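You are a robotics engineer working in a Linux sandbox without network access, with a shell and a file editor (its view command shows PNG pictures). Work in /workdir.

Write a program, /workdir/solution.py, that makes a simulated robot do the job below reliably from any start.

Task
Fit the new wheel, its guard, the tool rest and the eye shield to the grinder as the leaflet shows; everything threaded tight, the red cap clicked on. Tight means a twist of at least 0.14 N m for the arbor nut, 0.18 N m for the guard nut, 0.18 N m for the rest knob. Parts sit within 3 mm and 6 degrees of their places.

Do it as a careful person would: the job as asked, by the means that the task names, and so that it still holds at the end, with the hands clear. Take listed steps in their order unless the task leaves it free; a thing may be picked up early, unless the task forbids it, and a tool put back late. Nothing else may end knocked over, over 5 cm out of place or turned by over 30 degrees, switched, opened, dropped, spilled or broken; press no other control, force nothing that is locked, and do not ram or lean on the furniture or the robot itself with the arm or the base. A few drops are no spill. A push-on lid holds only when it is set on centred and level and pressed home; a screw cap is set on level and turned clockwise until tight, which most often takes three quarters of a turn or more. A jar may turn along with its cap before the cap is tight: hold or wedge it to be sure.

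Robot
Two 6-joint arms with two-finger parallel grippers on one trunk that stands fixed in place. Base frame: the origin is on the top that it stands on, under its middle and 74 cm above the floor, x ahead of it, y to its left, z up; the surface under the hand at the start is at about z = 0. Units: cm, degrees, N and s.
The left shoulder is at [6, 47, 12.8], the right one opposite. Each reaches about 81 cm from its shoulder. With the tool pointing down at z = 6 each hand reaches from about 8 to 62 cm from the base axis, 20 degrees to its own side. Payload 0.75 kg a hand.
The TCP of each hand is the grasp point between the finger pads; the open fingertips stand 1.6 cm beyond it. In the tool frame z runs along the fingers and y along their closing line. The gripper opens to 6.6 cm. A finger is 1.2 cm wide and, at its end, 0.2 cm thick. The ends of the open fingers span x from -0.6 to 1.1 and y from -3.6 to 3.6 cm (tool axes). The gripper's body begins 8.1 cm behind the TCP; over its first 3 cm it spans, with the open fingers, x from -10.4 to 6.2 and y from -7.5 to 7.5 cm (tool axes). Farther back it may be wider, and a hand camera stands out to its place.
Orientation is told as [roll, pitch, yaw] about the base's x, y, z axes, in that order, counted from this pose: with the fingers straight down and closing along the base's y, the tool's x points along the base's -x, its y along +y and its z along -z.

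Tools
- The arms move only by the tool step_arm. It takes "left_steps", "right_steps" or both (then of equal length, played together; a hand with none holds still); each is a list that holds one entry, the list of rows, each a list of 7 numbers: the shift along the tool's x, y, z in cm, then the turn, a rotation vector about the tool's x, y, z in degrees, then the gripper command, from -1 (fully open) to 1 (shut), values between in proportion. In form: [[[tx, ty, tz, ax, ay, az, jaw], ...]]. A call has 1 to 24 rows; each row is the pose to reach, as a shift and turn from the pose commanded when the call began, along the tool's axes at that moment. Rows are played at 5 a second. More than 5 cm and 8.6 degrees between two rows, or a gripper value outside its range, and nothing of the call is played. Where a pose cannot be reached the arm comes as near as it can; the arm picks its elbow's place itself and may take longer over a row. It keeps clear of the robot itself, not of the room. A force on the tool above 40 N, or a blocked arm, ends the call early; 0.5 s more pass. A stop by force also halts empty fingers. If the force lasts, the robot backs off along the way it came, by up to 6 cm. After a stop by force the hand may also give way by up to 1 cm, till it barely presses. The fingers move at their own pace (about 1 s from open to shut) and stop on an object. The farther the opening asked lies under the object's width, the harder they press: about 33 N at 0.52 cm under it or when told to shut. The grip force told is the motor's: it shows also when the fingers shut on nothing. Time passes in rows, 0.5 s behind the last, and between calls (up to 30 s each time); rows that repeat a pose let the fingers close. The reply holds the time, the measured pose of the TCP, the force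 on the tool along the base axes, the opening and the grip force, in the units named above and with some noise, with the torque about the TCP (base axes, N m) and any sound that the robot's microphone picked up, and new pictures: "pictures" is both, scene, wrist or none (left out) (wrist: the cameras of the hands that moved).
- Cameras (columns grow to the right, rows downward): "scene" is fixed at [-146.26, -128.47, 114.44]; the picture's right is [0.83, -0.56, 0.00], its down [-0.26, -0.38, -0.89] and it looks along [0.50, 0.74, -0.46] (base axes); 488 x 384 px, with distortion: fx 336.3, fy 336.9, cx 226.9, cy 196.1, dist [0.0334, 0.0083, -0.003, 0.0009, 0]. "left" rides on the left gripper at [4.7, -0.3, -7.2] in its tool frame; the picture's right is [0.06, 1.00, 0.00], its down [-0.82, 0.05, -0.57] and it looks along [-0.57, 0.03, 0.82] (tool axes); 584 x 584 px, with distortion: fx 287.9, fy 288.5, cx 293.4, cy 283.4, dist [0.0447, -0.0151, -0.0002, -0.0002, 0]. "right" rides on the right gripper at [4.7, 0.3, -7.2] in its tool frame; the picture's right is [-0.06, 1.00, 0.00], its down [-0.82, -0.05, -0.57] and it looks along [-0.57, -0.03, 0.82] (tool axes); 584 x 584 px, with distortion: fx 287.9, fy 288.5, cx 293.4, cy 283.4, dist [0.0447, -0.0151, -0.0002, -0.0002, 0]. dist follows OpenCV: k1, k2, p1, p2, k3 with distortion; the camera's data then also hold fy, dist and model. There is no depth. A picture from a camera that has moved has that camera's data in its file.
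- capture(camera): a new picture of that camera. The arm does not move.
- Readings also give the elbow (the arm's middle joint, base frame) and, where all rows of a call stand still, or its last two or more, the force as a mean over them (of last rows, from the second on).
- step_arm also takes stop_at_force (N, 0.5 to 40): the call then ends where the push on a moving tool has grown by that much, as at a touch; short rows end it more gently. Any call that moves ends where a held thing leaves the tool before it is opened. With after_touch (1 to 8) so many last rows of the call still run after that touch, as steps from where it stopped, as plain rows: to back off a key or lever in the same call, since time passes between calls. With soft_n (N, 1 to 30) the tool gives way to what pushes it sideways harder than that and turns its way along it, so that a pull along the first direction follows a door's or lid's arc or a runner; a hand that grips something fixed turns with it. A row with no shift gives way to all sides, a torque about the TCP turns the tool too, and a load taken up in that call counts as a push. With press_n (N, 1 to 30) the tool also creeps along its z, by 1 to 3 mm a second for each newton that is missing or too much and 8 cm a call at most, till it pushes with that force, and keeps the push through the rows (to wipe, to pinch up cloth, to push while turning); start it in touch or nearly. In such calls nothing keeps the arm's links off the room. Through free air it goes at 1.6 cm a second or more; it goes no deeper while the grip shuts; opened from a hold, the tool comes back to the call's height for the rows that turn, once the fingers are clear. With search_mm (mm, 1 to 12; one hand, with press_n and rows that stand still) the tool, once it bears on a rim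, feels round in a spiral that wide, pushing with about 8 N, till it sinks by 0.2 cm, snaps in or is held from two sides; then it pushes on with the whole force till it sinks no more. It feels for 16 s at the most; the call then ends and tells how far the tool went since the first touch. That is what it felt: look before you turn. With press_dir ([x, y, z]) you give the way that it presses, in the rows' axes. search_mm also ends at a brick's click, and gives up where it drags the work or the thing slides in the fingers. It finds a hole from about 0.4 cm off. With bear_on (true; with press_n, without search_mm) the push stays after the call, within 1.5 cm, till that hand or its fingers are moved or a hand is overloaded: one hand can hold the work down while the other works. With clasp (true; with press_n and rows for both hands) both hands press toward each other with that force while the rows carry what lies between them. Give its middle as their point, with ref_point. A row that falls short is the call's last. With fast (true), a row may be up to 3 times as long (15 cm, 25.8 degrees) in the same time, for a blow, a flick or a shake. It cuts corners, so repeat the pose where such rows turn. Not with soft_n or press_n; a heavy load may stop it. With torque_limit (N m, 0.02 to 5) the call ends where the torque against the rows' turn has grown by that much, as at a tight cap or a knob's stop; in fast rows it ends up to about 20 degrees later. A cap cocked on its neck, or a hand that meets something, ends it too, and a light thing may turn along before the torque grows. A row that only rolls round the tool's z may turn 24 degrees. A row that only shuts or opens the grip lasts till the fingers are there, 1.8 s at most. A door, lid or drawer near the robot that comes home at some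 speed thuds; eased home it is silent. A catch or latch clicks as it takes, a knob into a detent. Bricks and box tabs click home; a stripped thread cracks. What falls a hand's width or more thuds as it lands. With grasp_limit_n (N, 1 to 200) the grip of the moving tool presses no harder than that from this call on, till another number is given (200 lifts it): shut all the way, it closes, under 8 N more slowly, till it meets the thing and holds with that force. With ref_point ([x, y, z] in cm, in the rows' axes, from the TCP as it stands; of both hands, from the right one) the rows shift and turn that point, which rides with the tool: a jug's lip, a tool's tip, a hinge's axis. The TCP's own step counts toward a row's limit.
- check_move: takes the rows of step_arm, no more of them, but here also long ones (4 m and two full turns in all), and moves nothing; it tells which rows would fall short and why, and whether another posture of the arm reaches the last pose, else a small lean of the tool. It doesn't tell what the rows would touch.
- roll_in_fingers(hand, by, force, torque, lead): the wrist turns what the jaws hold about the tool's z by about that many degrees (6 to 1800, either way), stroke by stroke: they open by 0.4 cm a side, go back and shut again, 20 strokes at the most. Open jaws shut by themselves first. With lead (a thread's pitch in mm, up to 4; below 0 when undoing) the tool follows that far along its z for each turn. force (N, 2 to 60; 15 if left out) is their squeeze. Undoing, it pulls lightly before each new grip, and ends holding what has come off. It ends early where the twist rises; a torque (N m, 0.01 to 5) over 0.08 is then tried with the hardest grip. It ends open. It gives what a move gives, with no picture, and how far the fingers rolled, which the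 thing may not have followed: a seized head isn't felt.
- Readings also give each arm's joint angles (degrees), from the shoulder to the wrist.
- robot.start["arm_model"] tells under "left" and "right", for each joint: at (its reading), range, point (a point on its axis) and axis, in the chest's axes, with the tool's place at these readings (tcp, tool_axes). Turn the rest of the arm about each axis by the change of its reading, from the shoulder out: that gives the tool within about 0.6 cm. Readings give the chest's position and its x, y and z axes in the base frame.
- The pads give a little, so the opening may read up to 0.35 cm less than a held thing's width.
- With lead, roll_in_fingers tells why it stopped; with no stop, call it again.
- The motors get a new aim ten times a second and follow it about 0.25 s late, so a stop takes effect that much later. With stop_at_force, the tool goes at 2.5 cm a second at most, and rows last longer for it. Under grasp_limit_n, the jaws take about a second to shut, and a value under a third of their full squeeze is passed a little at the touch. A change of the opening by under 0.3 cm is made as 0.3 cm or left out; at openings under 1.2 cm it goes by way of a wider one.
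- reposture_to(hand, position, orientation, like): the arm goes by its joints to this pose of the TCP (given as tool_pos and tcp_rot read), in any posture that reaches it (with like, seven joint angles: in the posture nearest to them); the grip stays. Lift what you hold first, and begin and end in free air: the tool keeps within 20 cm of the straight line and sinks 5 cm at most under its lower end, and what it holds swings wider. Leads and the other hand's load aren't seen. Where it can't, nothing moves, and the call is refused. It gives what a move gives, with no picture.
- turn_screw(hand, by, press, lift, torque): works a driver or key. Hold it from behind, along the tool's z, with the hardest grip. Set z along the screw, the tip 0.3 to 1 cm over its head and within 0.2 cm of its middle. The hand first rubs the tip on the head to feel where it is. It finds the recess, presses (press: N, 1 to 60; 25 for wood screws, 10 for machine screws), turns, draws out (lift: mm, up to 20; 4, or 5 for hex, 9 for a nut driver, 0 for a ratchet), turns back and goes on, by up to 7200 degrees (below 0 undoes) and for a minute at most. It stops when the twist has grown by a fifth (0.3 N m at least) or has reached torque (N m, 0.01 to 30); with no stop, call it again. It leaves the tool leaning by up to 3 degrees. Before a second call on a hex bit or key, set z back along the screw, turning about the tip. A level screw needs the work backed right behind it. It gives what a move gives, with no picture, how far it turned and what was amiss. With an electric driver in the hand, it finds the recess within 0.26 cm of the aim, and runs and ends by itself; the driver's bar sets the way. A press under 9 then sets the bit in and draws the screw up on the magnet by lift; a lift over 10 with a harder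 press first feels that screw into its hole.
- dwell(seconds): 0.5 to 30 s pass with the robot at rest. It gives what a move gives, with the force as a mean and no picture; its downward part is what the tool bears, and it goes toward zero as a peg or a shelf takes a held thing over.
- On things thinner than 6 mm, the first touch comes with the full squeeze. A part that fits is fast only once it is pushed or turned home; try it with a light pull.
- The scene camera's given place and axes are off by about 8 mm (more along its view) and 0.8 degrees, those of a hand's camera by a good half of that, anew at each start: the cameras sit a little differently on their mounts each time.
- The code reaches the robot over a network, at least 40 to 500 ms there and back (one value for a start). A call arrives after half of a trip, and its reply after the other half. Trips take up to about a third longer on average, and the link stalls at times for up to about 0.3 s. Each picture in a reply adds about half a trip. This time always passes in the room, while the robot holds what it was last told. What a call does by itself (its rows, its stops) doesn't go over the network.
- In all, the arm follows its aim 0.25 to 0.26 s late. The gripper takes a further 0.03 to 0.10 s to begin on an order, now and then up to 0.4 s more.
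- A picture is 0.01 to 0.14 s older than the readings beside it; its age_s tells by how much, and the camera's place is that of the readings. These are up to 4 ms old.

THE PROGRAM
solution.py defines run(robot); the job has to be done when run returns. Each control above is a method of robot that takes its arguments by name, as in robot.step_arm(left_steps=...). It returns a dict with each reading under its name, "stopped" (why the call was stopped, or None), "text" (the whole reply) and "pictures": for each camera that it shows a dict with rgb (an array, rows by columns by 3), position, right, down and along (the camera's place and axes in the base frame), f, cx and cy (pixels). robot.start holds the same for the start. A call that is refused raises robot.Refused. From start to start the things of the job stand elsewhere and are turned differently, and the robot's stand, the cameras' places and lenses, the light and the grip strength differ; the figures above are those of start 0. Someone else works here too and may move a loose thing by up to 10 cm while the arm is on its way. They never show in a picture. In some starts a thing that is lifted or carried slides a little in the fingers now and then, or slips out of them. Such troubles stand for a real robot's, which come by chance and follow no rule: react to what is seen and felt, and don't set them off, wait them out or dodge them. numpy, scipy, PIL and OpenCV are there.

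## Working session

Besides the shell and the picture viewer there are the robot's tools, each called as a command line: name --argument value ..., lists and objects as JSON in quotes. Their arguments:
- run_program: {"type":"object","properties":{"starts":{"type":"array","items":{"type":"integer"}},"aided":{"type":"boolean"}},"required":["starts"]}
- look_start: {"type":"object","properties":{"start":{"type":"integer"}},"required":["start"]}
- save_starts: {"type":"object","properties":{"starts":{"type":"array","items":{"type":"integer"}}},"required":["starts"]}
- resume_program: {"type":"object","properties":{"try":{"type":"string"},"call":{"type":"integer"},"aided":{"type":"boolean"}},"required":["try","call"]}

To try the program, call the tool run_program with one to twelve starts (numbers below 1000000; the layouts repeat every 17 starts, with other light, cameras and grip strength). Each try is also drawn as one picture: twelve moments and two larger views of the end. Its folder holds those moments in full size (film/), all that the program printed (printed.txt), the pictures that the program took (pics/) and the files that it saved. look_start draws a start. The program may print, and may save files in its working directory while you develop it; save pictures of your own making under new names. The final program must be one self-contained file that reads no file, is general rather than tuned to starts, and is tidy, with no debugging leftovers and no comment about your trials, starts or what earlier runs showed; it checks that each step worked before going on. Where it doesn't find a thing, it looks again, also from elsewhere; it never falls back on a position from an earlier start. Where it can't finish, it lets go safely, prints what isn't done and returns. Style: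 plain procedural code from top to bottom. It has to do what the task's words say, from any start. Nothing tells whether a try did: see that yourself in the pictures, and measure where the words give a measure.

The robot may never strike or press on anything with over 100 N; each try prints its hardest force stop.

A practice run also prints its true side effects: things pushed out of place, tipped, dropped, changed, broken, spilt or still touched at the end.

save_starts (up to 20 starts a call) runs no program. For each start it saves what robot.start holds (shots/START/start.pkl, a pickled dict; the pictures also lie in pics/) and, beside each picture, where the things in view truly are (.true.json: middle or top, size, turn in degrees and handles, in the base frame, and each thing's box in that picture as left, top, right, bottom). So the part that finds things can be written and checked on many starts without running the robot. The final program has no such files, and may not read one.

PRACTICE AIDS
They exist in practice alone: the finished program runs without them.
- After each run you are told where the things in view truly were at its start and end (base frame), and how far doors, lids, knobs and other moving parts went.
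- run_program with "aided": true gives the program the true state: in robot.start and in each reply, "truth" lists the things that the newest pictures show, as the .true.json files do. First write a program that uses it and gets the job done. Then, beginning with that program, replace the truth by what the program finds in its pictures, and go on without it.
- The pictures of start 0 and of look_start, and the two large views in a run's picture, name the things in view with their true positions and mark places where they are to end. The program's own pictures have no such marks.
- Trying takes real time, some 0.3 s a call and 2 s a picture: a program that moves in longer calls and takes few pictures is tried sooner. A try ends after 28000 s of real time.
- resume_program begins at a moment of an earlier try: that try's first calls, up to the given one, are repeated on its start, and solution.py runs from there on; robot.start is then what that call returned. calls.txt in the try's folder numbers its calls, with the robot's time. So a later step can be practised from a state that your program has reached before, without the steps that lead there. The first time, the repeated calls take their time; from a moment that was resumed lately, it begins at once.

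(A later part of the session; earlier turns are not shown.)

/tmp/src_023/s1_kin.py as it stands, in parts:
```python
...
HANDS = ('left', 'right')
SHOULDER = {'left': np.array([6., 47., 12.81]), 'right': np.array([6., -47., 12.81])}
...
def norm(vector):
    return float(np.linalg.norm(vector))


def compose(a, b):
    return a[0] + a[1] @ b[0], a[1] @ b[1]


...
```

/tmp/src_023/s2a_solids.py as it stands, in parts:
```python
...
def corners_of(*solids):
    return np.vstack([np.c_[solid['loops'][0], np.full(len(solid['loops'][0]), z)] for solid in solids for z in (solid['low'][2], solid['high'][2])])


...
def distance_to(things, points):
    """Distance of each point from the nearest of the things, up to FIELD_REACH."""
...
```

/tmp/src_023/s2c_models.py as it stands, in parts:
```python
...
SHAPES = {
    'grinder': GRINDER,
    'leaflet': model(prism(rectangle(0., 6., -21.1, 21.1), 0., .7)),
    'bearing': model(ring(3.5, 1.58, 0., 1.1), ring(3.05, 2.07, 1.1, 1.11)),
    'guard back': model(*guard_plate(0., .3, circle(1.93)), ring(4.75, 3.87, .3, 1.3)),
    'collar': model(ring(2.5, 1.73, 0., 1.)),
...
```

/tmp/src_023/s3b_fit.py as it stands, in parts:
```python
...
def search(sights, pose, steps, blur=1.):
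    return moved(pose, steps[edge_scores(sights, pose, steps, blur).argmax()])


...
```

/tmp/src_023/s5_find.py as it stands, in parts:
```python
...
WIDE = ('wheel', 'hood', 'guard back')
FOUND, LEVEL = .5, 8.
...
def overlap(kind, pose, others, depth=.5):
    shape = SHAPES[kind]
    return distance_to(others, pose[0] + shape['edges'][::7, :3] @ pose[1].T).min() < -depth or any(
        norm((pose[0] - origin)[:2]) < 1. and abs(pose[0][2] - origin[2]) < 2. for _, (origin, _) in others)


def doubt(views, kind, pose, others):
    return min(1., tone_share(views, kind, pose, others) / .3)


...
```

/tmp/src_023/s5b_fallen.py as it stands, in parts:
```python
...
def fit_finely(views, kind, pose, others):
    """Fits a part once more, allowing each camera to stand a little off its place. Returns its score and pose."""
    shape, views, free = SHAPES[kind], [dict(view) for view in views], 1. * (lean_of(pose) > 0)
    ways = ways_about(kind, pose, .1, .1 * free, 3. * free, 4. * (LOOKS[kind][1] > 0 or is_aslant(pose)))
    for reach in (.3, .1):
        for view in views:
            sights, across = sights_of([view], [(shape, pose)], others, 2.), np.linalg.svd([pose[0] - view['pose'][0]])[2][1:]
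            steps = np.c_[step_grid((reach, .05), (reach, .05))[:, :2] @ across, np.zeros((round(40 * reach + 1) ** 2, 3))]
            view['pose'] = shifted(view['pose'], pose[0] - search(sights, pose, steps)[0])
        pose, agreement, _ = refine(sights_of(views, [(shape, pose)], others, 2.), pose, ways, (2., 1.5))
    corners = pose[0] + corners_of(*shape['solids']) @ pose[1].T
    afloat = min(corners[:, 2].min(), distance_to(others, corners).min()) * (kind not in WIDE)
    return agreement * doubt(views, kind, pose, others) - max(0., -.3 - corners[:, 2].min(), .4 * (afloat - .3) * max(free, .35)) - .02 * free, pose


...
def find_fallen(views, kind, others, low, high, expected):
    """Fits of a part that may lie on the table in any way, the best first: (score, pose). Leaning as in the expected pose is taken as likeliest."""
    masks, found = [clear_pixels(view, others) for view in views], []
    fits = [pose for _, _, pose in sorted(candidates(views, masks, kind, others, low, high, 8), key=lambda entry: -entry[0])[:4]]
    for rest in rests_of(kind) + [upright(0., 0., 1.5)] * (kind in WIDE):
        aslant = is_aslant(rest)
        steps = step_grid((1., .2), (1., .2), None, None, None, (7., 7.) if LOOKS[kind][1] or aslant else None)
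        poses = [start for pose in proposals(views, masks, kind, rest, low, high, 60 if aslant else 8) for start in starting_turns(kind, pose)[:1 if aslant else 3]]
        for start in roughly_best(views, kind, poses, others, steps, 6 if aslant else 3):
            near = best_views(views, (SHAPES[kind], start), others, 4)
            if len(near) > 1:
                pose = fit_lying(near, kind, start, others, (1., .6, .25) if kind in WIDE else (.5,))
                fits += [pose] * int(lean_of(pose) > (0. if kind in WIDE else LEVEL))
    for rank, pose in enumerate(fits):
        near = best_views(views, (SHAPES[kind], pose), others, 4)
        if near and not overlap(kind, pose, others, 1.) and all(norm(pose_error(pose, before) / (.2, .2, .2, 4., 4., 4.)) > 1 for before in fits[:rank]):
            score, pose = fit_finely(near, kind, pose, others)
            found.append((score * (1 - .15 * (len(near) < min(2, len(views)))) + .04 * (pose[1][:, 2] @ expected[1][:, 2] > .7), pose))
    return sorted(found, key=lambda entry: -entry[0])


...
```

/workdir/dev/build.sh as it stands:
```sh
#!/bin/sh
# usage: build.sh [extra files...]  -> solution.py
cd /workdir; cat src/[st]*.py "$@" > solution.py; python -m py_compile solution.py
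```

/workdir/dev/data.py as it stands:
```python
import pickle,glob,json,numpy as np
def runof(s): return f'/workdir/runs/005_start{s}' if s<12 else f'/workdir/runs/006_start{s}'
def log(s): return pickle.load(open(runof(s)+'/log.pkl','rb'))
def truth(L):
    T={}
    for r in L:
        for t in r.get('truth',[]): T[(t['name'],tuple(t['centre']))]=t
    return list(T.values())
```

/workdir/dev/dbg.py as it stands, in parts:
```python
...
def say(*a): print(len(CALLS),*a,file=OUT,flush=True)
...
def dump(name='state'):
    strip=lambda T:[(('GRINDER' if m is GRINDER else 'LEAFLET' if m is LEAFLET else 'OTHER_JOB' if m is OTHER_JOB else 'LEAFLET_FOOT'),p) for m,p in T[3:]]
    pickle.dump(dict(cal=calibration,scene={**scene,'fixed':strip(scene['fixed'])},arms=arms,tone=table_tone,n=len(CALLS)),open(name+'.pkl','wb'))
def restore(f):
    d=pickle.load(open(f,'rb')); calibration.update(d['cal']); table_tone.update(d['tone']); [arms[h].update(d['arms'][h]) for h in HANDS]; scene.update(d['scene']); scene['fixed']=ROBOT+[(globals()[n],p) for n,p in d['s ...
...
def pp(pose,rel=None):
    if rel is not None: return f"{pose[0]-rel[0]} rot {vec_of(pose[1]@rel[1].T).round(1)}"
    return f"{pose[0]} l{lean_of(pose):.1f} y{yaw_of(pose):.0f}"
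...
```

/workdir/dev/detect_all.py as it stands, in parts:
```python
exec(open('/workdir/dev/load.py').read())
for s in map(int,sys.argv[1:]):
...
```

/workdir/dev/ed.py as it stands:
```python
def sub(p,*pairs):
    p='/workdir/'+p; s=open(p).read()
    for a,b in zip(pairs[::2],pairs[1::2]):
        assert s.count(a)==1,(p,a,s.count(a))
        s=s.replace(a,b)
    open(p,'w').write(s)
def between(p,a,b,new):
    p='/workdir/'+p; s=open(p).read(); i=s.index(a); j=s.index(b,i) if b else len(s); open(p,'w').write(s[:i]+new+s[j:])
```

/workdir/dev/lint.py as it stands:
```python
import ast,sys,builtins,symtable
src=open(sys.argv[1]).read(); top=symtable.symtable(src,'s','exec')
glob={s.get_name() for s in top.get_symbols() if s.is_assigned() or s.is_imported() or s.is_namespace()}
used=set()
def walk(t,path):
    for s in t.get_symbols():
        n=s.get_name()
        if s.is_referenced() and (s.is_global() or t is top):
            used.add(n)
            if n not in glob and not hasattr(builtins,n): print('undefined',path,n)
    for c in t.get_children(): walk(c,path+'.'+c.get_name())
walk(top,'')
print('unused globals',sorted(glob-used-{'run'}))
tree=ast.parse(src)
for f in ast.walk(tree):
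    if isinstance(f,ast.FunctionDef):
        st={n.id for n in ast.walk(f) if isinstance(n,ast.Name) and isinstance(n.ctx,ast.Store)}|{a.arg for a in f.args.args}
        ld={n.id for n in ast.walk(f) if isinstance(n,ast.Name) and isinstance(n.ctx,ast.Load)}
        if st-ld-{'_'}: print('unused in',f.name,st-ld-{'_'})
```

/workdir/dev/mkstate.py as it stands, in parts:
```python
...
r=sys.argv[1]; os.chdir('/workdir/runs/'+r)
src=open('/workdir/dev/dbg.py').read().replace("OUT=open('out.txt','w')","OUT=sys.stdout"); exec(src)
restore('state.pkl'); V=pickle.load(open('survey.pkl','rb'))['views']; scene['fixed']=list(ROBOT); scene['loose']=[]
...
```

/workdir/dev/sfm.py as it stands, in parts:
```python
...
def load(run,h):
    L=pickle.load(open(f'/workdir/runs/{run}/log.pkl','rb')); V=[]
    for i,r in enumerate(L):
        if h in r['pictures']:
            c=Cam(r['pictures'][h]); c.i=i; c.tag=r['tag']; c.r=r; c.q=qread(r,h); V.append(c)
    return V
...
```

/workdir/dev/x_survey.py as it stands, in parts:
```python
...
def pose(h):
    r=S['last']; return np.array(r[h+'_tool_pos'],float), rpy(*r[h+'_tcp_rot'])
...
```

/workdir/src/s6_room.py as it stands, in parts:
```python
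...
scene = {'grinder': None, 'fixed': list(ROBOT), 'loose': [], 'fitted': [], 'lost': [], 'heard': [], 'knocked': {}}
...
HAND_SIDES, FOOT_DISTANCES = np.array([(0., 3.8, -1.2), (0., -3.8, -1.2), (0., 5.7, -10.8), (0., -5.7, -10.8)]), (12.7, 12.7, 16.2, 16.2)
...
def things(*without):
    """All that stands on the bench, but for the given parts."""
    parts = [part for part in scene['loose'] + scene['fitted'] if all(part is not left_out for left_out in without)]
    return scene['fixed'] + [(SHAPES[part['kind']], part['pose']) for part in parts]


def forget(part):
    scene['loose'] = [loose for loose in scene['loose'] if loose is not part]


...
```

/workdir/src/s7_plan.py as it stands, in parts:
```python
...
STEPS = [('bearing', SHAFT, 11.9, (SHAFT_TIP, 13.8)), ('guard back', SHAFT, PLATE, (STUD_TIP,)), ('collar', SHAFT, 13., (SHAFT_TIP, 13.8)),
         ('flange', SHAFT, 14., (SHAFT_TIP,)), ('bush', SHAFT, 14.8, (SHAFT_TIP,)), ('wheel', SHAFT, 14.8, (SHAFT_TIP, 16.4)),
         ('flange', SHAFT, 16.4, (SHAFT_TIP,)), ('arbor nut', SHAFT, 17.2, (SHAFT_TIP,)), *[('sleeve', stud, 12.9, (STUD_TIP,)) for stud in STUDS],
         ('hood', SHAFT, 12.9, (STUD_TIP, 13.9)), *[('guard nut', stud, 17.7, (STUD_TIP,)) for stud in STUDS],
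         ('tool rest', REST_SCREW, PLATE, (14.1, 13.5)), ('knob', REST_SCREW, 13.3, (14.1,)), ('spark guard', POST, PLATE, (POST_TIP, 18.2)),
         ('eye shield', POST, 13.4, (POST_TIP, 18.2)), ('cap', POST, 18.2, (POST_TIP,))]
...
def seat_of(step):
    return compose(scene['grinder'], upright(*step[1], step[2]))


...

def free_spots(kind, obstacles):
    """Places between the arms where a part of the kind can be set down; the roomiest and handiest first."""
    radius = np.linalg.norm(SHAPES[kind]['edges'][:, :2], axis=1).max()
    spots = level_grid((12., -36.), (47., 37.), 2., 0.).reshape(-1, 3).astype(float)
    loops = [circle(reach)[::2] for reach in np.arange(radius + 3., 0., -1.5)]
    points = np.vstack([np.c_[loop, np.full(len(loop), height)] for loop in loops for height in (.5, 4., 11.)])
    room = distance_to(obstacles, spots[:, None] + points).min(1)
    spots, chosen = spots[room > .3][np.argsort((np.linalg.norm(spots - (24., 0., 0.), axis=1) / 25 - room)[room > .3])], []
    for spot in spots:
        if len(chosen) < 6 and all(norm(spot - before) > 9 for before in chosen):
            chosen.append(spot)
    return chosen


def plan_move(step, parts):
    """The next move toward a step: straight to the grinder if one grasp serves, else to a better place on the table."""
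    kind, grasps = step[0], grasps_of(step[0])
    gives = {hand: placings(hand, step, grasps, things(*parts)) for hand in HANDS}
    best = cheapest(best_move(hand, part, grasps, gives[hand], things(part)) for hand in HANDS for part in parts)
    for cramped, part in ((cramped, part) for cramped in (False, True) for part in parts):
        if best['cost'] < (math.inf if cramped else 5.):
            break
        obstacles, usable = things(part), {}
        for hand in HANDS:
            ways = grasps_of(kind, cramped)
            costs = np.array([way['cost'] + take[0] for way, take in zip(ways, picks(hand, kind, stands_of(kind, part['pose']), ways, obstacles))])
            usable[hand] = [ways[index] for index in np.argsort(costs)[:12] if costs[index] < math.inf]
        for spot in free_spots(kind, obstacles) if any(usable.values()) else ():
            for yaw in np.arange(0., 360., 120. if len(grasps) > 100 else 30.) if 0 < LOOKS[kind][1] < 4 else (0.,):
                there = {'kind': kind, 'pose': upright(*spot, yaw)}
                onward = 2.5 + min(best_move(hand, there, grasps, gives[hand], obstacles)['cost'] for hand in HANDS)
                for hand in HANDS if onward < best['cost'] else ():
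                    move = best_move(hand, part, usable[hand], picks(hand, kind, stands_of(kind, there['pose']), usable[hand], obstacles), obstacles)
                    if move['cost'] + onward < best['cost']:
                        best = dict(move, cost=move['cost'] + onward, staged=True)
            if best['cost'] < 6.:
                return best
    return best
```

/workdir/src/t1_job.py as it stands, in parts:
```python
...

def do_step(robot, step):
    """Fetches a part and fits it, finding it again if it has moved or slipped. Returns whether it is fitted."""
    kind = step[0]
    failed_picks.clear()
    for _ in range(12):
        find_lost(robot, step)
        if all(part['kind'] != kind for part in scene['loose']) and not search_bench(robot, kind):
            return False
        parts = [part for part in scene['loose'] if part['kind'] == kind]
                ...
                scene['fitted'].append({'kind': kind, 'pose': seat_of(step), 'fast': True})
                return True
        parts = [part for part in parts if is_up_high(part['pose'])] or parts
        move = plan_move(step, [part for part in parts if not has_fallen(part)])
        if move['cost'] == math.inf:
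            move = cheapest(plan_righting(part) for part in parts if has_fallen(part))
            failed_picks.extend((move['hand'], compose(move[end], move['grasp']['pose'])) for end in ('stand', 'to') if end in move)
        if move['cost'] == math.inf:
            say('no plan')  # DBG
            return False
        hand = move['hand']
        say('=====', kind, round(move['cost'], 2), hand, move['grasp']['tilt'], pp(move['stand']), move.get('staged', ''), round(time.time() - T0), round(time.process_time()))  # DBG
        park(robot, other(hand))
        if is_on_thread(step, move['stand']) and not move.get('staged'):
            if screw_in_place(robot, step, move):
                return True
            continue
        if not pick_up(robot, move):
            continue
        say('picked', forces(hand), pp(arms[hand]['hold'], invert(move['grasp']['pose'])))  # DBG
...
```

```bash
cd /workdir; cat > /tmp/e.py <<'E'
exec(open('/workdir/dev/ed.py').read())
sub('src/s5b_fallen.py',
"""            score, pose = fit_finely(near, kind, pose, others)
            found.append((score * (1 - .15 * (len(near) < min(2, len(views)))) + .04 * (pose[1][:, 2] @ expected[1][:, 2] > .7), pose))
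""","""            score, pose = fit_finely(near, kind, pose, others)
            score *= 1 - .15 * (len(near) < min(2, len(views))) - .4 * (kind not in WIDE and overlap(kind, pose, others))
            found.append((score + .04 * (pose[1][:, 2] @ expected[1][:, 2] > .7), pose))
""")
sub('src/t1_job.py',
"""            say('no plan')  # DBG
            return False
""","""            say('no plan')  # DBG
            pass_over(parts, seat_of(step))
            continue
""",
"""def do_step(robot, step):""",'''def pass_over(parts, seat):
    """Counts what no hand can take among the obstacles, as it may be something else, so that the search goes on."""
    for part in parts:
        forget(part)
        scene['fixed'].append((SHAPES[part['kind']], part['pose']))
    scene['lost'].append((parts[0]['kind'], seat))


def do_step(robot, step):''')
sub('dev/dbg.py',"for m,p in T[3:]]","for m,p in T[3:7]]")
E
python /tmp/e.py; cat > /tmp/a.py <<'E'
exec(open('/workdir/dev/load.py').read())
for f in sorted(glob.glob('/workdir/runs/023_start1004/search*.pkl')):
    restore(f.replace('search','scene')); d=pickle.load(open(f,'rb'))
    for s,p in d['found']: 
        k=d['kind']; print(f[-14:],round(s,2),pp(p),distance_to(things(),p[0]+SHAPES[k]['edges'][::7,:3]@p[1].T).min(),overlap(k,p,things()))
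# true finds of other runs: how deep do they overlap
for f in sorted(glob.glob('/workdir/runs/0[12]*_start*/search*.pkl')):
    try: restore(f.replace('search','scene')); d=pickle.load(open(f,'rb'))
    except Exception as e: continue
    if d['found'] and d['found'][0][0]>FOUND and d['kind'] not in WIDE:
        s,p=d['found'][0]; k=d['kind']
        o=distance_to(things(),p[0]+SHAPES[k]['edges'][::7,:3]@p[1].T).min()
        if o<-.2 and p[0][2]<10: print(f[14:],k,round(s,2),pp(p),round(o,2),[t['centre'] for t in d.get('truth',[])][:3])
E
OMP_NUM_THREADS=1 python /tmp/a.py
```

```text
/search096.pkl 0.53 [ 56.02 -42.03   1.43] l95.2 y92 -0.56 True
/search096.pkl 0.51 [ 55.19 -31.96   1.15] l85.4 y-95 -0.49130747 False
/search096.pkl 0.37 [ 56.32 -31.54   1.12] l84.3 y97 -0.73206383 True
/search099.pkl 0.53 [ 56.38 -39.01   1.4 ] l104.5 y102 -0.88 True
019_start10/search167.pkl eye shield 0.65 [18.24 33.61  1.22] l93.0 y-57 -0.22 [[14.5, 35.0, 0.7], [14.5, 35.0, 0.7], [14.5, 35.0, 0.7]]
019_start10/search172.pkl eye shield 0.54 [14.05 31.16  1.25] l90.9 y-58 -0.34 [[14.5, 35.0, 0.7], [14.5, 35.0, 0.7], [14.5, 35.0, 0.7]]
019_start3/search276.pkl spark guard 0.62 [ 18.5 -40.9   1.3] l92.0 y-162 -0.32 [[21.6, -43.4, 1.0], [18.8, -43.2, 1.0], [18.8, -43.2, 1.0]]
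019_start3/search280.pkl spark guard 0.58 [ 18.57 -40.88   1.31] l91.2 y-160 -0.32 [[18.8, -43.2, 1.0], [18.8, -43.2, 1.0], [18.8, -43.2, 1.0]]
019_start3/search335.pkl tool rest 0.6 [ 24.44 -15.51   1.54] l139.1 y-98 -0.22 [[22.0, -15.9, 0.5], [22.0, -15.9, 0.5], [22.0, -15.9, 0.5]]
019_start4/search220.pkl bearing 0.82 [20.    6.61 -0.  ] l0.0 y-0 -0.34 [[19.9, 6.6, 0.6], [19.9, 6.6, 0.6], [19.9, 6.6, 0.6]]
019_start4/search224.pkl bearing 0.72 [20.01  6.67 -0.  ] l0.0 y-0 -0.34 [[19.9, 6.6, 0.6], [19.9, 6.6, 0.6], [19.9, 6.6, 0.6]]
019_start6/search177.pkl flange 0.67 [ 5.78  3.96 -0.  ] l0.0 y0 -0.43 [[5.6, 4.1, 0.4], [33.0, 14.4, 0.4], [5.6, 4.1, 0.4]]
019_start6/search182.pkl flange 0.54 [5.67 3.92 0.39] l179.4 y0 -0.37 [[5.6, 4.1, 0.4], [33.0, 14.4, 0.4], [5.6, 4.1, 0.4]]
019_start7/search404.pkl eye shield 0.55 [25.28 21.66  1.12] l89.7 y74 -0.29 [[24.7, 25.0, 1.1], [24.7, 25.0, 1.1], [24.7, 25.0, 1.1]]
019_start9/search207.pkl spark guard 0.56 [ 11.47 -31.99   1.3 ] l90.9 y-159 -0.29 [[12.5, -34.1, 1.0], [12.5, -34.1, 1.0], [12.5, -34.1, 1.0]]
019_start9/search221.pkl spark guard 0.65 [ 10.84 -32.36   1.31] l90.9 y-159 -0.4 [[11.8, -34.6, 1.0], [11.8, -34.6, 1.0], [11.8, -34.6, 1.0]]
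019_start9/search227.pkl spark guard 0.58 [ 10.79 -32.39   1.29] l91.5 y-160 -0.4 [[11.8, -34.6, 1.0], [11.8, -34.6, 1.0], [11.8, -34.6, 1.0]]
019_start9/search312.pkl tool rest 0.69 [ 20.46 -50.22   4.23] l90.6 y126 -0.45 [[29.0, -46.2, 8.2], [26.8, -46.2, 7.2], [19.2, -51.0, 2.9]]
019_start9/search315.pkl tool rest 0.59 [ 20.5  -50.46   4.41] l92.2 y125 -0.5 [[19.2, -51.0, 2.9], [19.2, -51.0, 2.9], [19.2, -51.0, 2.9]]
021_start102/search030.pkl bearing 0.67 [26.82  1.48 -0.  ] l0.0 y0 -0.32 [[27.5, 1.2, 1.0], [27.5, 1.2, 1.0], [27.5, 1.2, 1.0]]
021_start108/search318.pkl sleeve 0.6 [31.57 -6.14  1.47] l106.4 y51 -0.48 [[43.4, 2.9, 15.1], [31.9, 10.4, 15.1], [32.0, -5.7, 22.6]]
021_start108/search322.pkl sleeve 0.58 [30.97 -6.11  0.78] l95.2 y17 -0.32 [[43.4, 2.9, 15.1], [31.9, 10.4, 15.1], [30.9, -8.3, 1.3]]
022_start110/search098.pkl collar 0.69 [25.05 -4.3  -0.  ] l0.0 y-0 -0.24 [[24.6, -4.1, 0.5], [24.6, -4.1, 0.5], [24.6, -4.1, 0.5]]
022_start111/search087.pkl flange 0.8 [ 4.76  5.26 -0.  ] l0.0 y0 -0.34 [[11.3, 32.6, 0.4], [4.4, 13.8, 0.4], [11.3, 32.6, 0.4]]
022_start111/search093.pkl flange 0.77 [4.74 5.11 0.  ] l0.0 y0 -0.46 [[11.3, 32.6, 0.4], [5.6, 5.2, 0.4], [11.3, 32.6, 0.4]]
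022_start111/search362.pkl sleeve 0.51 [ 49.43 -14.8    1.2 ] l0.0 y0 -0.52 [[43.4, 3.1, 15.1], [43.4, 3.1, 15.1], [43.4, 3.1, 15.1]]
022_start111/search380.pkl sleeve 0.52 [49.44 -9.04  0.2 ] l12.7 y2 -0.8 [[43.4, 3.1, 15.1], [43.4, 3.1, 15.1], [31.0, 1.4, 16.9]]
023_start1004/search096.pkl collar 0.53 [ 56.02 -42.03   1.43] l95.2 y92 -0.56 []
023_start1004/search099.pkl collar 0.53 [ 56.38 -39.01   1.4 ] l104.5 y102 -0.88 []
```

```bash
cd /workdir; cat > /tmp/e.py <<'E'
exec(open('/workdir/dev/ed.py').read())
sub('src/s5b_fallen.py',
"""            score *= 1 - .15 * (len(near) < min(2, len(views))) - .4 * (kind not in WIDE and overlap(kind, pose, others))
            found.append((score + .04 * (pose[1][:, 2] @ expected[1][:, 2] > .7), pose))
""","""            found.append((score * (1 - .15 * (len(near) < min(2, len(views)))) + .04 * (pose[1][:, 2] @ expected[1][:, 2] > .7), pose))
""",
"""    return agreement * doubt(views, kind, pose, others) - max(0., -.3 - corners[:, 2].min(), .4 * (afloat - .3) * max(free, .35)) - .02 * free, pose
""","""    amiss = max(0., -.3 - corners[:, 2].min(), .3 * (-.35 - afloat), .4 * (afloat - .3) * max(free, .35))
    return agreement * doubt(views, kind, pose, others) - amiss - .02 * free, pose
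""")
E
python /tmp/e.py; grep -n "^FOUND\|FOUND =" src/*.py; cat > /tmp/a.py <<'E'
exec(open('/workdir/dev/load.py').read())
for f in sorted(glob.glob('/workdir/runs/0[12]*_start*/search*.pkl')):
    try: restore(f.replace('search','scene')); d=pickle.load(open(f,'rb'))
    except Exception as e: continue
    for s,p in d['found'][:2]:
      if s>FOUND and d['kind'] not in WIDE:
        k=d['kind']
        o=distance_to(things(),p[0]+corners_of(*SHAPES[k]['solids'])@p[1].T).min()
        if o<-.35 and p[0][2]<10: print(f[14:],k,round(s,2),round(s-.3*(-.35-o),2),pp(p),round(o,2),[t['centre'] for t in d.get('truth',[])][-1:])
E
OMP_NUM_THREADS=1 python /tmp/a.py
```

```text
src/s5_find.py:18:FOUND, LEVEL = .5, 8.
019_start3/search276.pkl spark guard 0.62 0.6 [ 18.5 -40.9   1.3] l92.0 y-162 -0.4 [[18.8, -43.2, 1.0]]
019_start3/search276.pkl spark guard 0.62 0.6 [ 18.51 -40.89   1.3 ] l92.0 y-161 -0.4 [[18.8, -43.2, 1.0]]
019_start6/search177.pkl flange 0.67 0.64 [ 5.78  3.96 -0.  ] l0.0 y0 -0.45 [[33.0, 14.4, 0.4]]
019_start6/search182.pkl flange 0.54 0.54 [5.67 3.92 0.39] l179.4 y0 -0.37 [[33.0, 14.4, 0.4]]
019_start6/search378.pkl knob 0.55 0.51 [24.76  6.44  2.53] l169.5 y-176 -0.48 [[13.8, 12.2, 1.3]]
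019_start9/search312.pkl tool rest 0.69 0.66 [ 20.46 -50.22   4.23] l90.6 y126 -0.43 [[19.2, -51.0, 2.9]]
019_start9/search312.pkl tool rest 0.69 0.66 [ 20.46 -50.22   4.23] l90.6 y126 -0.43 [[19.2, -51.0, 2.9]]
019_start9/search315.pkl tool rest 0.59 0.55 [ 20.5  -50.46   4.41] l92.2 y125 -0.48 [[19.2, -51.0, 2.9]]
019_start9/search315.pkl tool rest 0.59 0.56 [ 20.5  -50.45   4.39] l92.2 y125 -0.46 [[19.2, -51.0, 2.9]]
021_start108/search318.pkl sleeve 0.6 0.56 [31.57 -6.14  1.47] l106.4 y51 -0.48 [[30.9, -8.3, 1.3]]
021_start108/search318.pkl sleeve 0.57 0.53 [ 30.87 -10.48   0.27] l79.5 y113 -0.48 [[30.9, -8.3, 1.3]]
021_start108/search322.pkl sleeve 0.58 0.56 [30.97 -6.11  0.78] l95.2 y17 -0.4 [[30.9, -8.3, 1.3]]
021_start111/search137.pkl collar 0.51 0.5 [  3.15 -58.78   1.  ] l89.2 y-65 -0.4 []
022_start111/search093.pkl flange 0.77 0.73 [4.74 5.11 0.  ] l0.0 y0 -0.46 [[5.6, 5.2, 0.4]]
022_start111/search362.pkl sleeve 0.51 0.46 [ 49.43 -14.8    1.2 ] l0.0 y0 -0.52 [[43.4, 3.1, 15.1]]
022_start111/search380.pkl sleeve 0.52 0.48 [49.44 -9.04  0.2 ] l12.7 y2 -0.48 [[43.4, 3.1, 15.1]]
023_start1004/search096.pkl collar 0.53 0.47 [ 56.02 -42.03   1.43] l95.2 y92 -0.56 []
023_start1004/search096.pkl collar 0.51 0.47 [ 55.19 -31.96   1.15] l85.4 y-95 -0.5 []
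023_start1004/search099.pkl collar 0.53 0.37 [ 56.38 -39.01   1.4 ] l104.5 y102 -0.88 []
```

```bash
cd /workdir; cat > /tmp/w.py <<'E'
exec(open('/workdir/dev/load.py').read())
import sys
def show(m): return f"{m['cost']:.2f} {m.get('hand')} {m['grasp']['tilt'] if 'grasp' in m else ''} {('S '+str(m['to'][0][:2])) if m.get('staged') else ''}"
for d in sorted(glob.glob('/workdir/runs/023_*')+glob.glob('/workdir/runs/020_*'),key=lambda d:int(d.split('start')[1])%17)[int(sys.argv[1])::2]:
    try: restore(d+'/after4.pkl')
    except Exception: continue
    parts=[p for p in scene['loose'] if p['kind']=='wheel']
    if not parts: continue
    out=[]
    for margin in (3.,1.2):
        src=open('/workdir/src/s7_plan.py').read(); i=src.index('def free_spots'); j=src.index('def plan_move'); exec(src[i:j].replace('radius + 3.',f'radius + {margin}'))
        out.append(show(plan_move(STEPS[5],parts))+' '+str([tuple(int(x) for x in s[:2]) for s in free_spots('wheel',things(parts[0]))]))
    print(int(d.split('start')[1])%17,d[14:],*out,sep='\n    ',flush=True)
E
export OMP_NUM_THREADS=1; python /tmp/w.py 0 > /tmp/w0 & python /tmp/w.py 1 > /tmp/w1; wait; cat /tmp/w0 /tmp/w1
```

```text
0
    023_start1003
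    6.42 left 0.0 S [12. 14.] [(42, 20), (12, 14), (42, 30), (12, 26)]
    6.36 left 0.0 S [14. 12.] [(14, 12), (40, 18), (40, 28), (46, 36), (12, 22), (24, -4)]
2
    023_start1005
    2.54 left 10.0  [(40, 24), (22, 26), (12, 24), (30, 20), (44, 34)]
    2.54 left 10.0  [(26, 22), (36, 22), (16, 26), (46, 20), (42, 30), (14, -26)]
3
    020_start3
    7.65 left 20.0  [(24, 16), (34, 20), (44, 20), (36, 36), (16, 22)]
    6.43 left 0.0 S [14. 10.] [(24, 14), (34, 18), (44, 18), (36, 28), (16, 22), (14, 10)]
4
    020_start4
    6.57 left 0.0 S [16. -6.] [(16, -6), (46, 36), (16, 4), (46, 18), (20, 32), (20, -18)]
    6.57 left 0.0 S [18. -4.] [(18, -4), (16, 6), (46, 18), (46, 34), (20, 32), (18, -14)]
6
    023_start1009
    2.65 left 10.0  [(46, 24), (46, 34), (20, 30), (36, 28), (12, 16), (12, -26)]
    2.65 left 10.0  [(40, 26), (46, 34), (20, 30), (12, 16), (30, 26), (12, -26)]
7
    020_start7
    2.49 left 10.0  [(12, 20), (32, 26), (42, 24), (20, 26), (12, 10)]
    2.49 left 10.0  [(12, 12), (16, 22), (32, 24), (44, 22), (46, 32), (22, 30)]
8
    020_start8
    8.01 left 15.0 S [ 12. -16.] [(20, 24), (12, -16), (26, 36), (12, 18), (12, -26)]
    8.01 left 15.0 S [ 12. -16.] [(12, -16), (22, 20), (12, 20), (22, 30), (30, 36), (12, -26)]
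12
    020_start12
    2.53 left 10.0  [(42, 28), (26, 34)]
    2.53 left 10.0  [(42, 26), (28, 32), (18, 30), (12, -10), (16, -30), (46, 36)]
14
    023_start1000
    4.84 left 0.0 S [18. -2.] [(22, 14), (14, 20), (44, 16), (32, 18), (18, -2), (12, -24)]
    5.27 left 0.0 S [22. 12.] [(22, 12), (32, 18), (14, 18), (42, 16), (12, -24), (18, -2)]
15
    023_start1001
    7.84 left 20.0  [(44, 20), (26, -20), (46, 30), (18, 18)]
    7.84 left 20.0  [(26, -20), (40, 18), (46, 26), (18, 18), (40, 36), (12, -18)]
16
    023_start1002
    6.44 left 0.0 S [16. 10.] [(16, 10), (14, -14), (44, 20), (12, 20), (24, -16)]
    6.44 left 0.0 S [18.  8.] [(18, 8), (14, -10), (12, 16), (42, 18), (22, -16), (12, 26)]
0
    020_start0
    6.44 left 0.0 S [12. 14.] [(42, 20), (12, 14), (42, 30), (12, 26), (34, 36)]
    6.38 left 0.0 S [14. 12.] [(14, 12), (40, 18), (40, 28), (46, 36), (12, 22), (24, -4)]
1
    020_start1
    4.84 left 10.0 S [26.  2.] [(26, 2), (36, 0), (20, 22), (26, 30), (40, 30), (46, -2)]
    4.84 left 10.0 S [24.  2.] [(24, 2), (34, 0), (20, 16), (44, -2), (12, 22), (24, 26)]
3
    023_start1006
    7.67 left 20.0  [(24, 16), (34, 20), (44, 20), (36, 36), (16, 22)]
    6.46 left 0.0 S [14. 10.] [(24, 14), (34, 18), (44, 18), (16, 22), (36, 28), (14, 10)]
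4
    023_start1007
    6.58 left 0.0 S [18.  4.] [(18, 4), (16, -6), (46, 36), (12, 12), (24, 36), (20, -18)]
    6.58 left 0.0 S [20.  4.] [(20, 4), (16, -6), (12, 10), (46, 34), (20, 32), (20, -18)]
5
    023_start1008
    2.57 left 10.0  [(12, 24), (46, 26), (34, 32), (24, 26)]
    2.57 left 10.0  [(12, 22), (46, 24), (34, 32), (22, 26), (12, 8)]
7
    023_start1010
    2.50 left 10.0  [(12, 20), (32, 26), (42, 24), (20, 26), (12, 10)]
    2.50 left 10.0  [(12, 12), (16, 22), (32, 24), (44, 22), (46, 32), (22, 30)]
8
    023_start1011
    8.01 left 15.0 S [ 12. -16.] [(20, 24), (12, -16), (26, 36), (12, 18), (12, -26)]
    8.01 left 15.0 S [ 12. -16.] [(12, -16), (22, 20), (12, 20), (22, 30), (12, -26), (30, 36)]
11
    020_start11
    4.84 left 0.0 S [14. 10.] [(18, 20), (40, 16), (30, 18), (46, 24), (12, -24), (14, 10)]
    4.84 left 0.0 S [14.  6.] [(18, 18), (34, 16), (44, 12), (46, 22), (12, -26), (14, 6)]
13
    020_start13
    2.60 left 10.0  [(42, 24), (22, 34)]
    2.60 left 10.0  [(40, 22), (46, 30), (22, 34), (34, 30), (40, -24)]
14
    020_start14
    4.84 left 0.0 S [18. -2.] [(22, 14), (14, 20), (44, 16), (32, 18), (18, -2), (12, -24)]
    5.27 left 0.0 S [22. 12.] [(22, 12), (32, 18), (14, 18), (42, 16), (12, -24), (18, -2)]
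15
    020_start15
    7.86 left 20.0  [(44, 20), (26, -20), (46, 30), (18, 18)]
    7.86 left 20.0  [(26, -20), (40, 18), (46, 26), (18, 18), (40, 36), (12, -18)]
16
    020_start16
    6.44 left 0.0 S [16. 10.] [(16, 10), (14, -14), (44, 20), (12, 20), (24, -16)]
    6.44 left 0.0 S [18.  8.] [(18, 8), (14, -10), (12, 16), (42, 18), (22, -16), (12, 26)]
```

```bash
cd /workdir; cat > /tmp/w.py <<'E'
exec(open('/workdir/dev/load.py').read())
def foot(hand,pose):
    sides = (pose[0] - SHOULDER[hand] * (1, 1, .5) + HAND_SIDES @ pose[1].T).tolist()
    return min(math.hypot(x, y, max(0., z)) - distance for (x, y, z), distance in zip(sides, FOOT_DISTANCES))
def show(m):
    if m['cost']==math.inf: return 'none'
    t=compose(m['stand'],m['grasp']['pose'])
    return f"{m['cost']:.2f} {m.get('hand')} {m['grasp']['tilt']} {pp(m['stand'])} foot {foot(m['hand'],t):.1f} {('S '+str(m['to'][0][:2])) if m.get('staged') else ''}"
restore('/workdir/runs/023_start1009/after9.pkl')
print(show(plan_move(STEPS[10],[p for p in scene['loose'] if p['kind']=='sleeve'])))
# all parts near a foot, all layouts
seen=set()
for d in sorted(glob.glob('/workdir/runs/023_*')+glob.glob('/workdir/runs/020_*')+glob.glob('/workdir/runs/019_*'),key=lambda d:int(d.split('start')[1])%17):
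    L=int(d.split('start')[1])%17
    if L in seen: continue
    seen.add(L); restore(d+'/state.pkl')
    for p in list(scene['loose']):
        r=min(norm((p['pose'][0]-SHOULDER[h])[:2]) for h in HANDS)
        S=[s for s in STEPS if s[0]==p['kind']]
        if r<17 and S: print(L,p['kind'],round(r,1),show(plan_move(S[0],[p])),flush=True)
print(seen)
E
OMP_NUM_THREADS=1 python /tmp/w.py
```

```text
2.45 right -30.0 [ 15.91 -39.5    0.  ] l0.0 y36 foot 1.6 
0 bearing 16.4 1.82 left -30.0 [10.37 31.15 -0.  ] l0.0 y-120 foot 2.5 
1 knob 16.9 0.75 right -20.0 [ 20.67 -38.58  -0.  ] l0.0 y-52 foot 3.3 
1 tool rest 14.6 0.58 right -10.0 [  6.43 -32.37  -0.  ] l0.0 y-87 foot 2.0 
4 guard nut 16.5 4.33 right 40.0 [ 15.79 -33.66  -0.  ] l0.0 y-72 foot 1.9 
6 sleeve 12.4 6.00 right -30.0 [ 15.91 -39.5    0.  ] l0.0 y36 foot 1.6 S [12. 18.]
7 flange 14.4 0.71 left -20.0 [14.51 35.44 -0.  ] l0.0 y-60 foot 2.8 
7 flange 14.0 0.71 left -20.0 [-0.45 34.59 -0.  ] l0.0 y-120 foot 2.7 
7 spark guard 16.0 10.52 right 40.0 [ 20.4  -40.02   0.  ] l0.0 y154 foot 0.5 S [12. 22.]
9 flange 15.1 0.71 left -20.0 [10.65 32.63  0.  ] l0.0 y-96 foot 2.4 
9 guard nut 16.4 4.27 right 40.0 [ 16.33 -34.23  -0.  ] l0.0 y180 foot 2.0 
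9 sleeve 12.8 4.21 right -30.0 [ 18.38 -43.62  -0.  ] l0.0 y12 foot 1.9 
11 tool rest 17.0 0.00 right 0.0 [ 20.95 -38.98   0.  ] l0.0 y9 foot 3.7 
11 flange 12.8 2.23 left -30.0 [11.91 35.68  0.  ] l0.0 y-60 foot 1.9 
12 collar 16.6 0.71 left -20.0 [17.85 35.38  0.  ] l0.0 y-84 foot 2.5 
12 bearing 16.3 0.90 left -20.0 [ 2.23 31.15  0.  ] l0.0 y-132 foot 3.2 
13 sleeve 15.2 4.28 right -30.0 [ 13.42 -33.74  -0.  ] l0.0 y36 foot 2.8 
14 guard nut 13.8 3.32 right -20.0 [ 13.33 -35.36   0.  ] l0.0 y60 foot 2.5 
15 flange 13.8 3.39 left -20.0 [16.38 37.91  0.  ] l0.0 y-48 foot 2.2 
{0, 1, 2, 3, 4, 5, 6, 7, 8, 9, 10, 11, 12, 13, 14, 15, 16}
```

```bash
cd /workdir; cat > dev/audit.py <<'E'
import glob,re,sys
for d in sorted(glob.glob(f'/workdir/runs/{sys.argv[1]}_*')):
    try: L=open(d+'/out.txt').read().split('\n')
    except Exception: print(d,'no log'); continue
    print('##',d[14:],'layout',int(d.split('start')[1])%17,[l.split(' ',1)[1][:150] for l in L if ' END ' in l or ' missing ' in l and '[]' not in l])
    ev=[]; n=0; kind=''; aims=0
    for l in L:
        w=l.split()
        if len(w)<2: continue
        if w[1]=='=====':
            n+=1
            c=float(re.search(r' (\d+\.\d+) (left|right)',l).group(1))
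            if 'True' in l: ev.append('staged')
            if c>7: ev.append(f'cost{c}')
        if 'down False' in l: ev.append('down-')
        if w[1]=='LOST': ev.append('LOST@'+w[0])
        if w[1]=='search': ev.append('search'+''.join(re.findall(r'\[\((\d\.\d+)',l)))
        if w[1] in('no','refused'): ev.append(' '.join(w[1:4])+'@'+w[0])
        if w[1]=='raised': ev.append('raised')
        if w[1]=='!' and 'twist' not in l and 'torque' not in l and 'left the tool' not in l:
            t='force' if 'force on' in l else 'body' if 'would meet' in l else 'reach' if 'out of reach' in l else 'heard' if 'heard' in l else l[l.index('!')+2:][:60]
            if t!='heard': ev.append('!'+t+'@'+w[0])
        if w[1]=='seen' and float(w[2])<.45: ev.append('seen'+w[2])
        if w[1]=='measured' and float(w[2])<.42: ev.append('meas'+w[2])
        if w[1]=='close' and float(w[2])<.4: ev.append('close'+w[2])
        if w[1]=='STEP':
            if ev or n>1: print('  ',w[2],' '.join(w[3:-1]),f'x{n}' if n>1 else '',' '.join(ev[:22]))
            ev=[]; n=0
    if ev: print('   tail',n,' '.join(ev[:22]))
E
python dev/audit.py 023 | cut -c1-230
```

```text
## 023_start1000 layout 14 ["END 8 ['sleeve', 'sleeve', 'sleeve', 'hood', 'guard nut', 'guard nut', 'guard nut', 'tool rest', 'knob', 'spark guard', 'eye shield', 'cap'] 4551"]
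   1 guard back x2 staged
   2 collar  seen0.38 search0.09 search0.67
   5 wheel x3 staged close0.38 close0.34 search0.79
   tail 12 down- down- down- down- down- down- close0.26 search0.48 search0.65 down- down- down- down- down- down- down- down- down- down- down- down- down-
## 023_start1001 layout 15 ['END 20 [] 3319']
   2 collar  down-
   5 wheel  cost7.84
   17 spark guard x2 staged down-
   18 eye shield x2 close0.07 search0.89 search0.79
## 023_start1002 layout 16 ['END 20 [] 3573']
   3 flange  down- down-
   5 wheel x2 staged
   9 sleeve  down- down- down- down-
   11 hood x2 close0.33 search0.62 search0.64 close0.34 close0.33
   15 tool rest x2 staged
   17 spark guard x2 staged
## 023_start1003 layout 0 ['END 20 [] 3441']
   1 guard back  down-
   3 flange  down-
   4 bush  down- down- down- down-
   5 wheel x3 staged close0.39 LOST@163 search0.72 search staged close0.37 close0.32
   9 sleeve  down-
   10 sleeve  down-
   17 spark guard x2 staged
   18 eye shield x3 LOST@704 search0.8 search0.73 staged cost8.86 search0.8 search0.77
   tail 0 search0.7 search0.76
## 023_start1004 layout 1 ["END 2 ['collar', 'flange', 'bush', 'wheel', 'flange', 'arbor nut', 'sleeve', 'sleeve', 'sleeve', 'hood', 'guard nut', 'guard nut', 'guard nut', 'tool "]
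   1 guard back  down-
   tail 1 seen0.39 search0.53 search0.53 no plan@99
## 023_start1005 layout 2 ['END 20 [] 2955']
   1 guard back  down-
   17 spark guard x2 staged
## 023_start1006 layout 3 ["END 5 ['wheel', 'flange', 'arbor nut', 'sleeve', 'sleeve', 'sleeve', 'hood', 'guard nut', 'guard nut', 'guard nut', 'tool rest', 'knob', 'spark guard'"]
   1 guard back  down- down- down-
   tail 12 cost7.67 close0.38 close0.39 !force@164 close0.37 search0.85 !force@189 cost7.42 !force@204 cost7.38 !force@219 !force@232 cost7.32 !force@249 !force@265 !force@280 cost7.38 !force@295 !force@309
## 023_start1007 layout 4 ['END 20 [] 3276']
   3 flange x2 close0.12 search0.84 search0.81
   5 wheel x2 staged
   12 guard nut  down-
   16 knob x2 staged cost8.77
   17 spark guard x2 staged
## 023_start1008 layout 5 ['END 20 [] 2905']
   8 sleeve  down-
   14 guard nut  down-
   17 spark guard x2 staged
## 023_start1009 layout 6 ["END 10 ['sleeve', 'hood', 'guard nut', 'guard nut', 'guard nut', 'tool rest', 'knob', 'spark guard', 'eye shield', 'cap'] 1313"]
   3 flange  down-
   tail 1 !body@261 !body@262 LOST@269 search0.69 search0.67 no plan@278
## 023_start1010 layout 7 ['END 20 [] 3500']
   6 flange  down-
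   11 hood  close0.36 close0.34
   12 guard nut x2 LOST@325 search0.67 search0.75
   14 guard nut x3 staged cost15.53 search0.79 search0.75 staged search0.72 search0.83
   17 spark guard x2 staged cost7.45 close0.38
## 023_start1011 layout 8 ['END 20 [] 3338']
   5 wheel x2 staged cost8.01 close0.38
   8 sleeve  down-
   17 spark guard x2 staged
   19 cap x2 staged cost7.41
```

```bash
cd /workdir; sh dev/build.sh dev/dbg.py; python dev/lint.py solution.py; python -c "import ast;ast.parse(open('solution.py').read())"; rm -rf /tmp/src_025; cp -r src /tmp/src_025
```

```text
unused globals ['os', 'restore', 'shot', 'z']
unused in started {'robot'}
```

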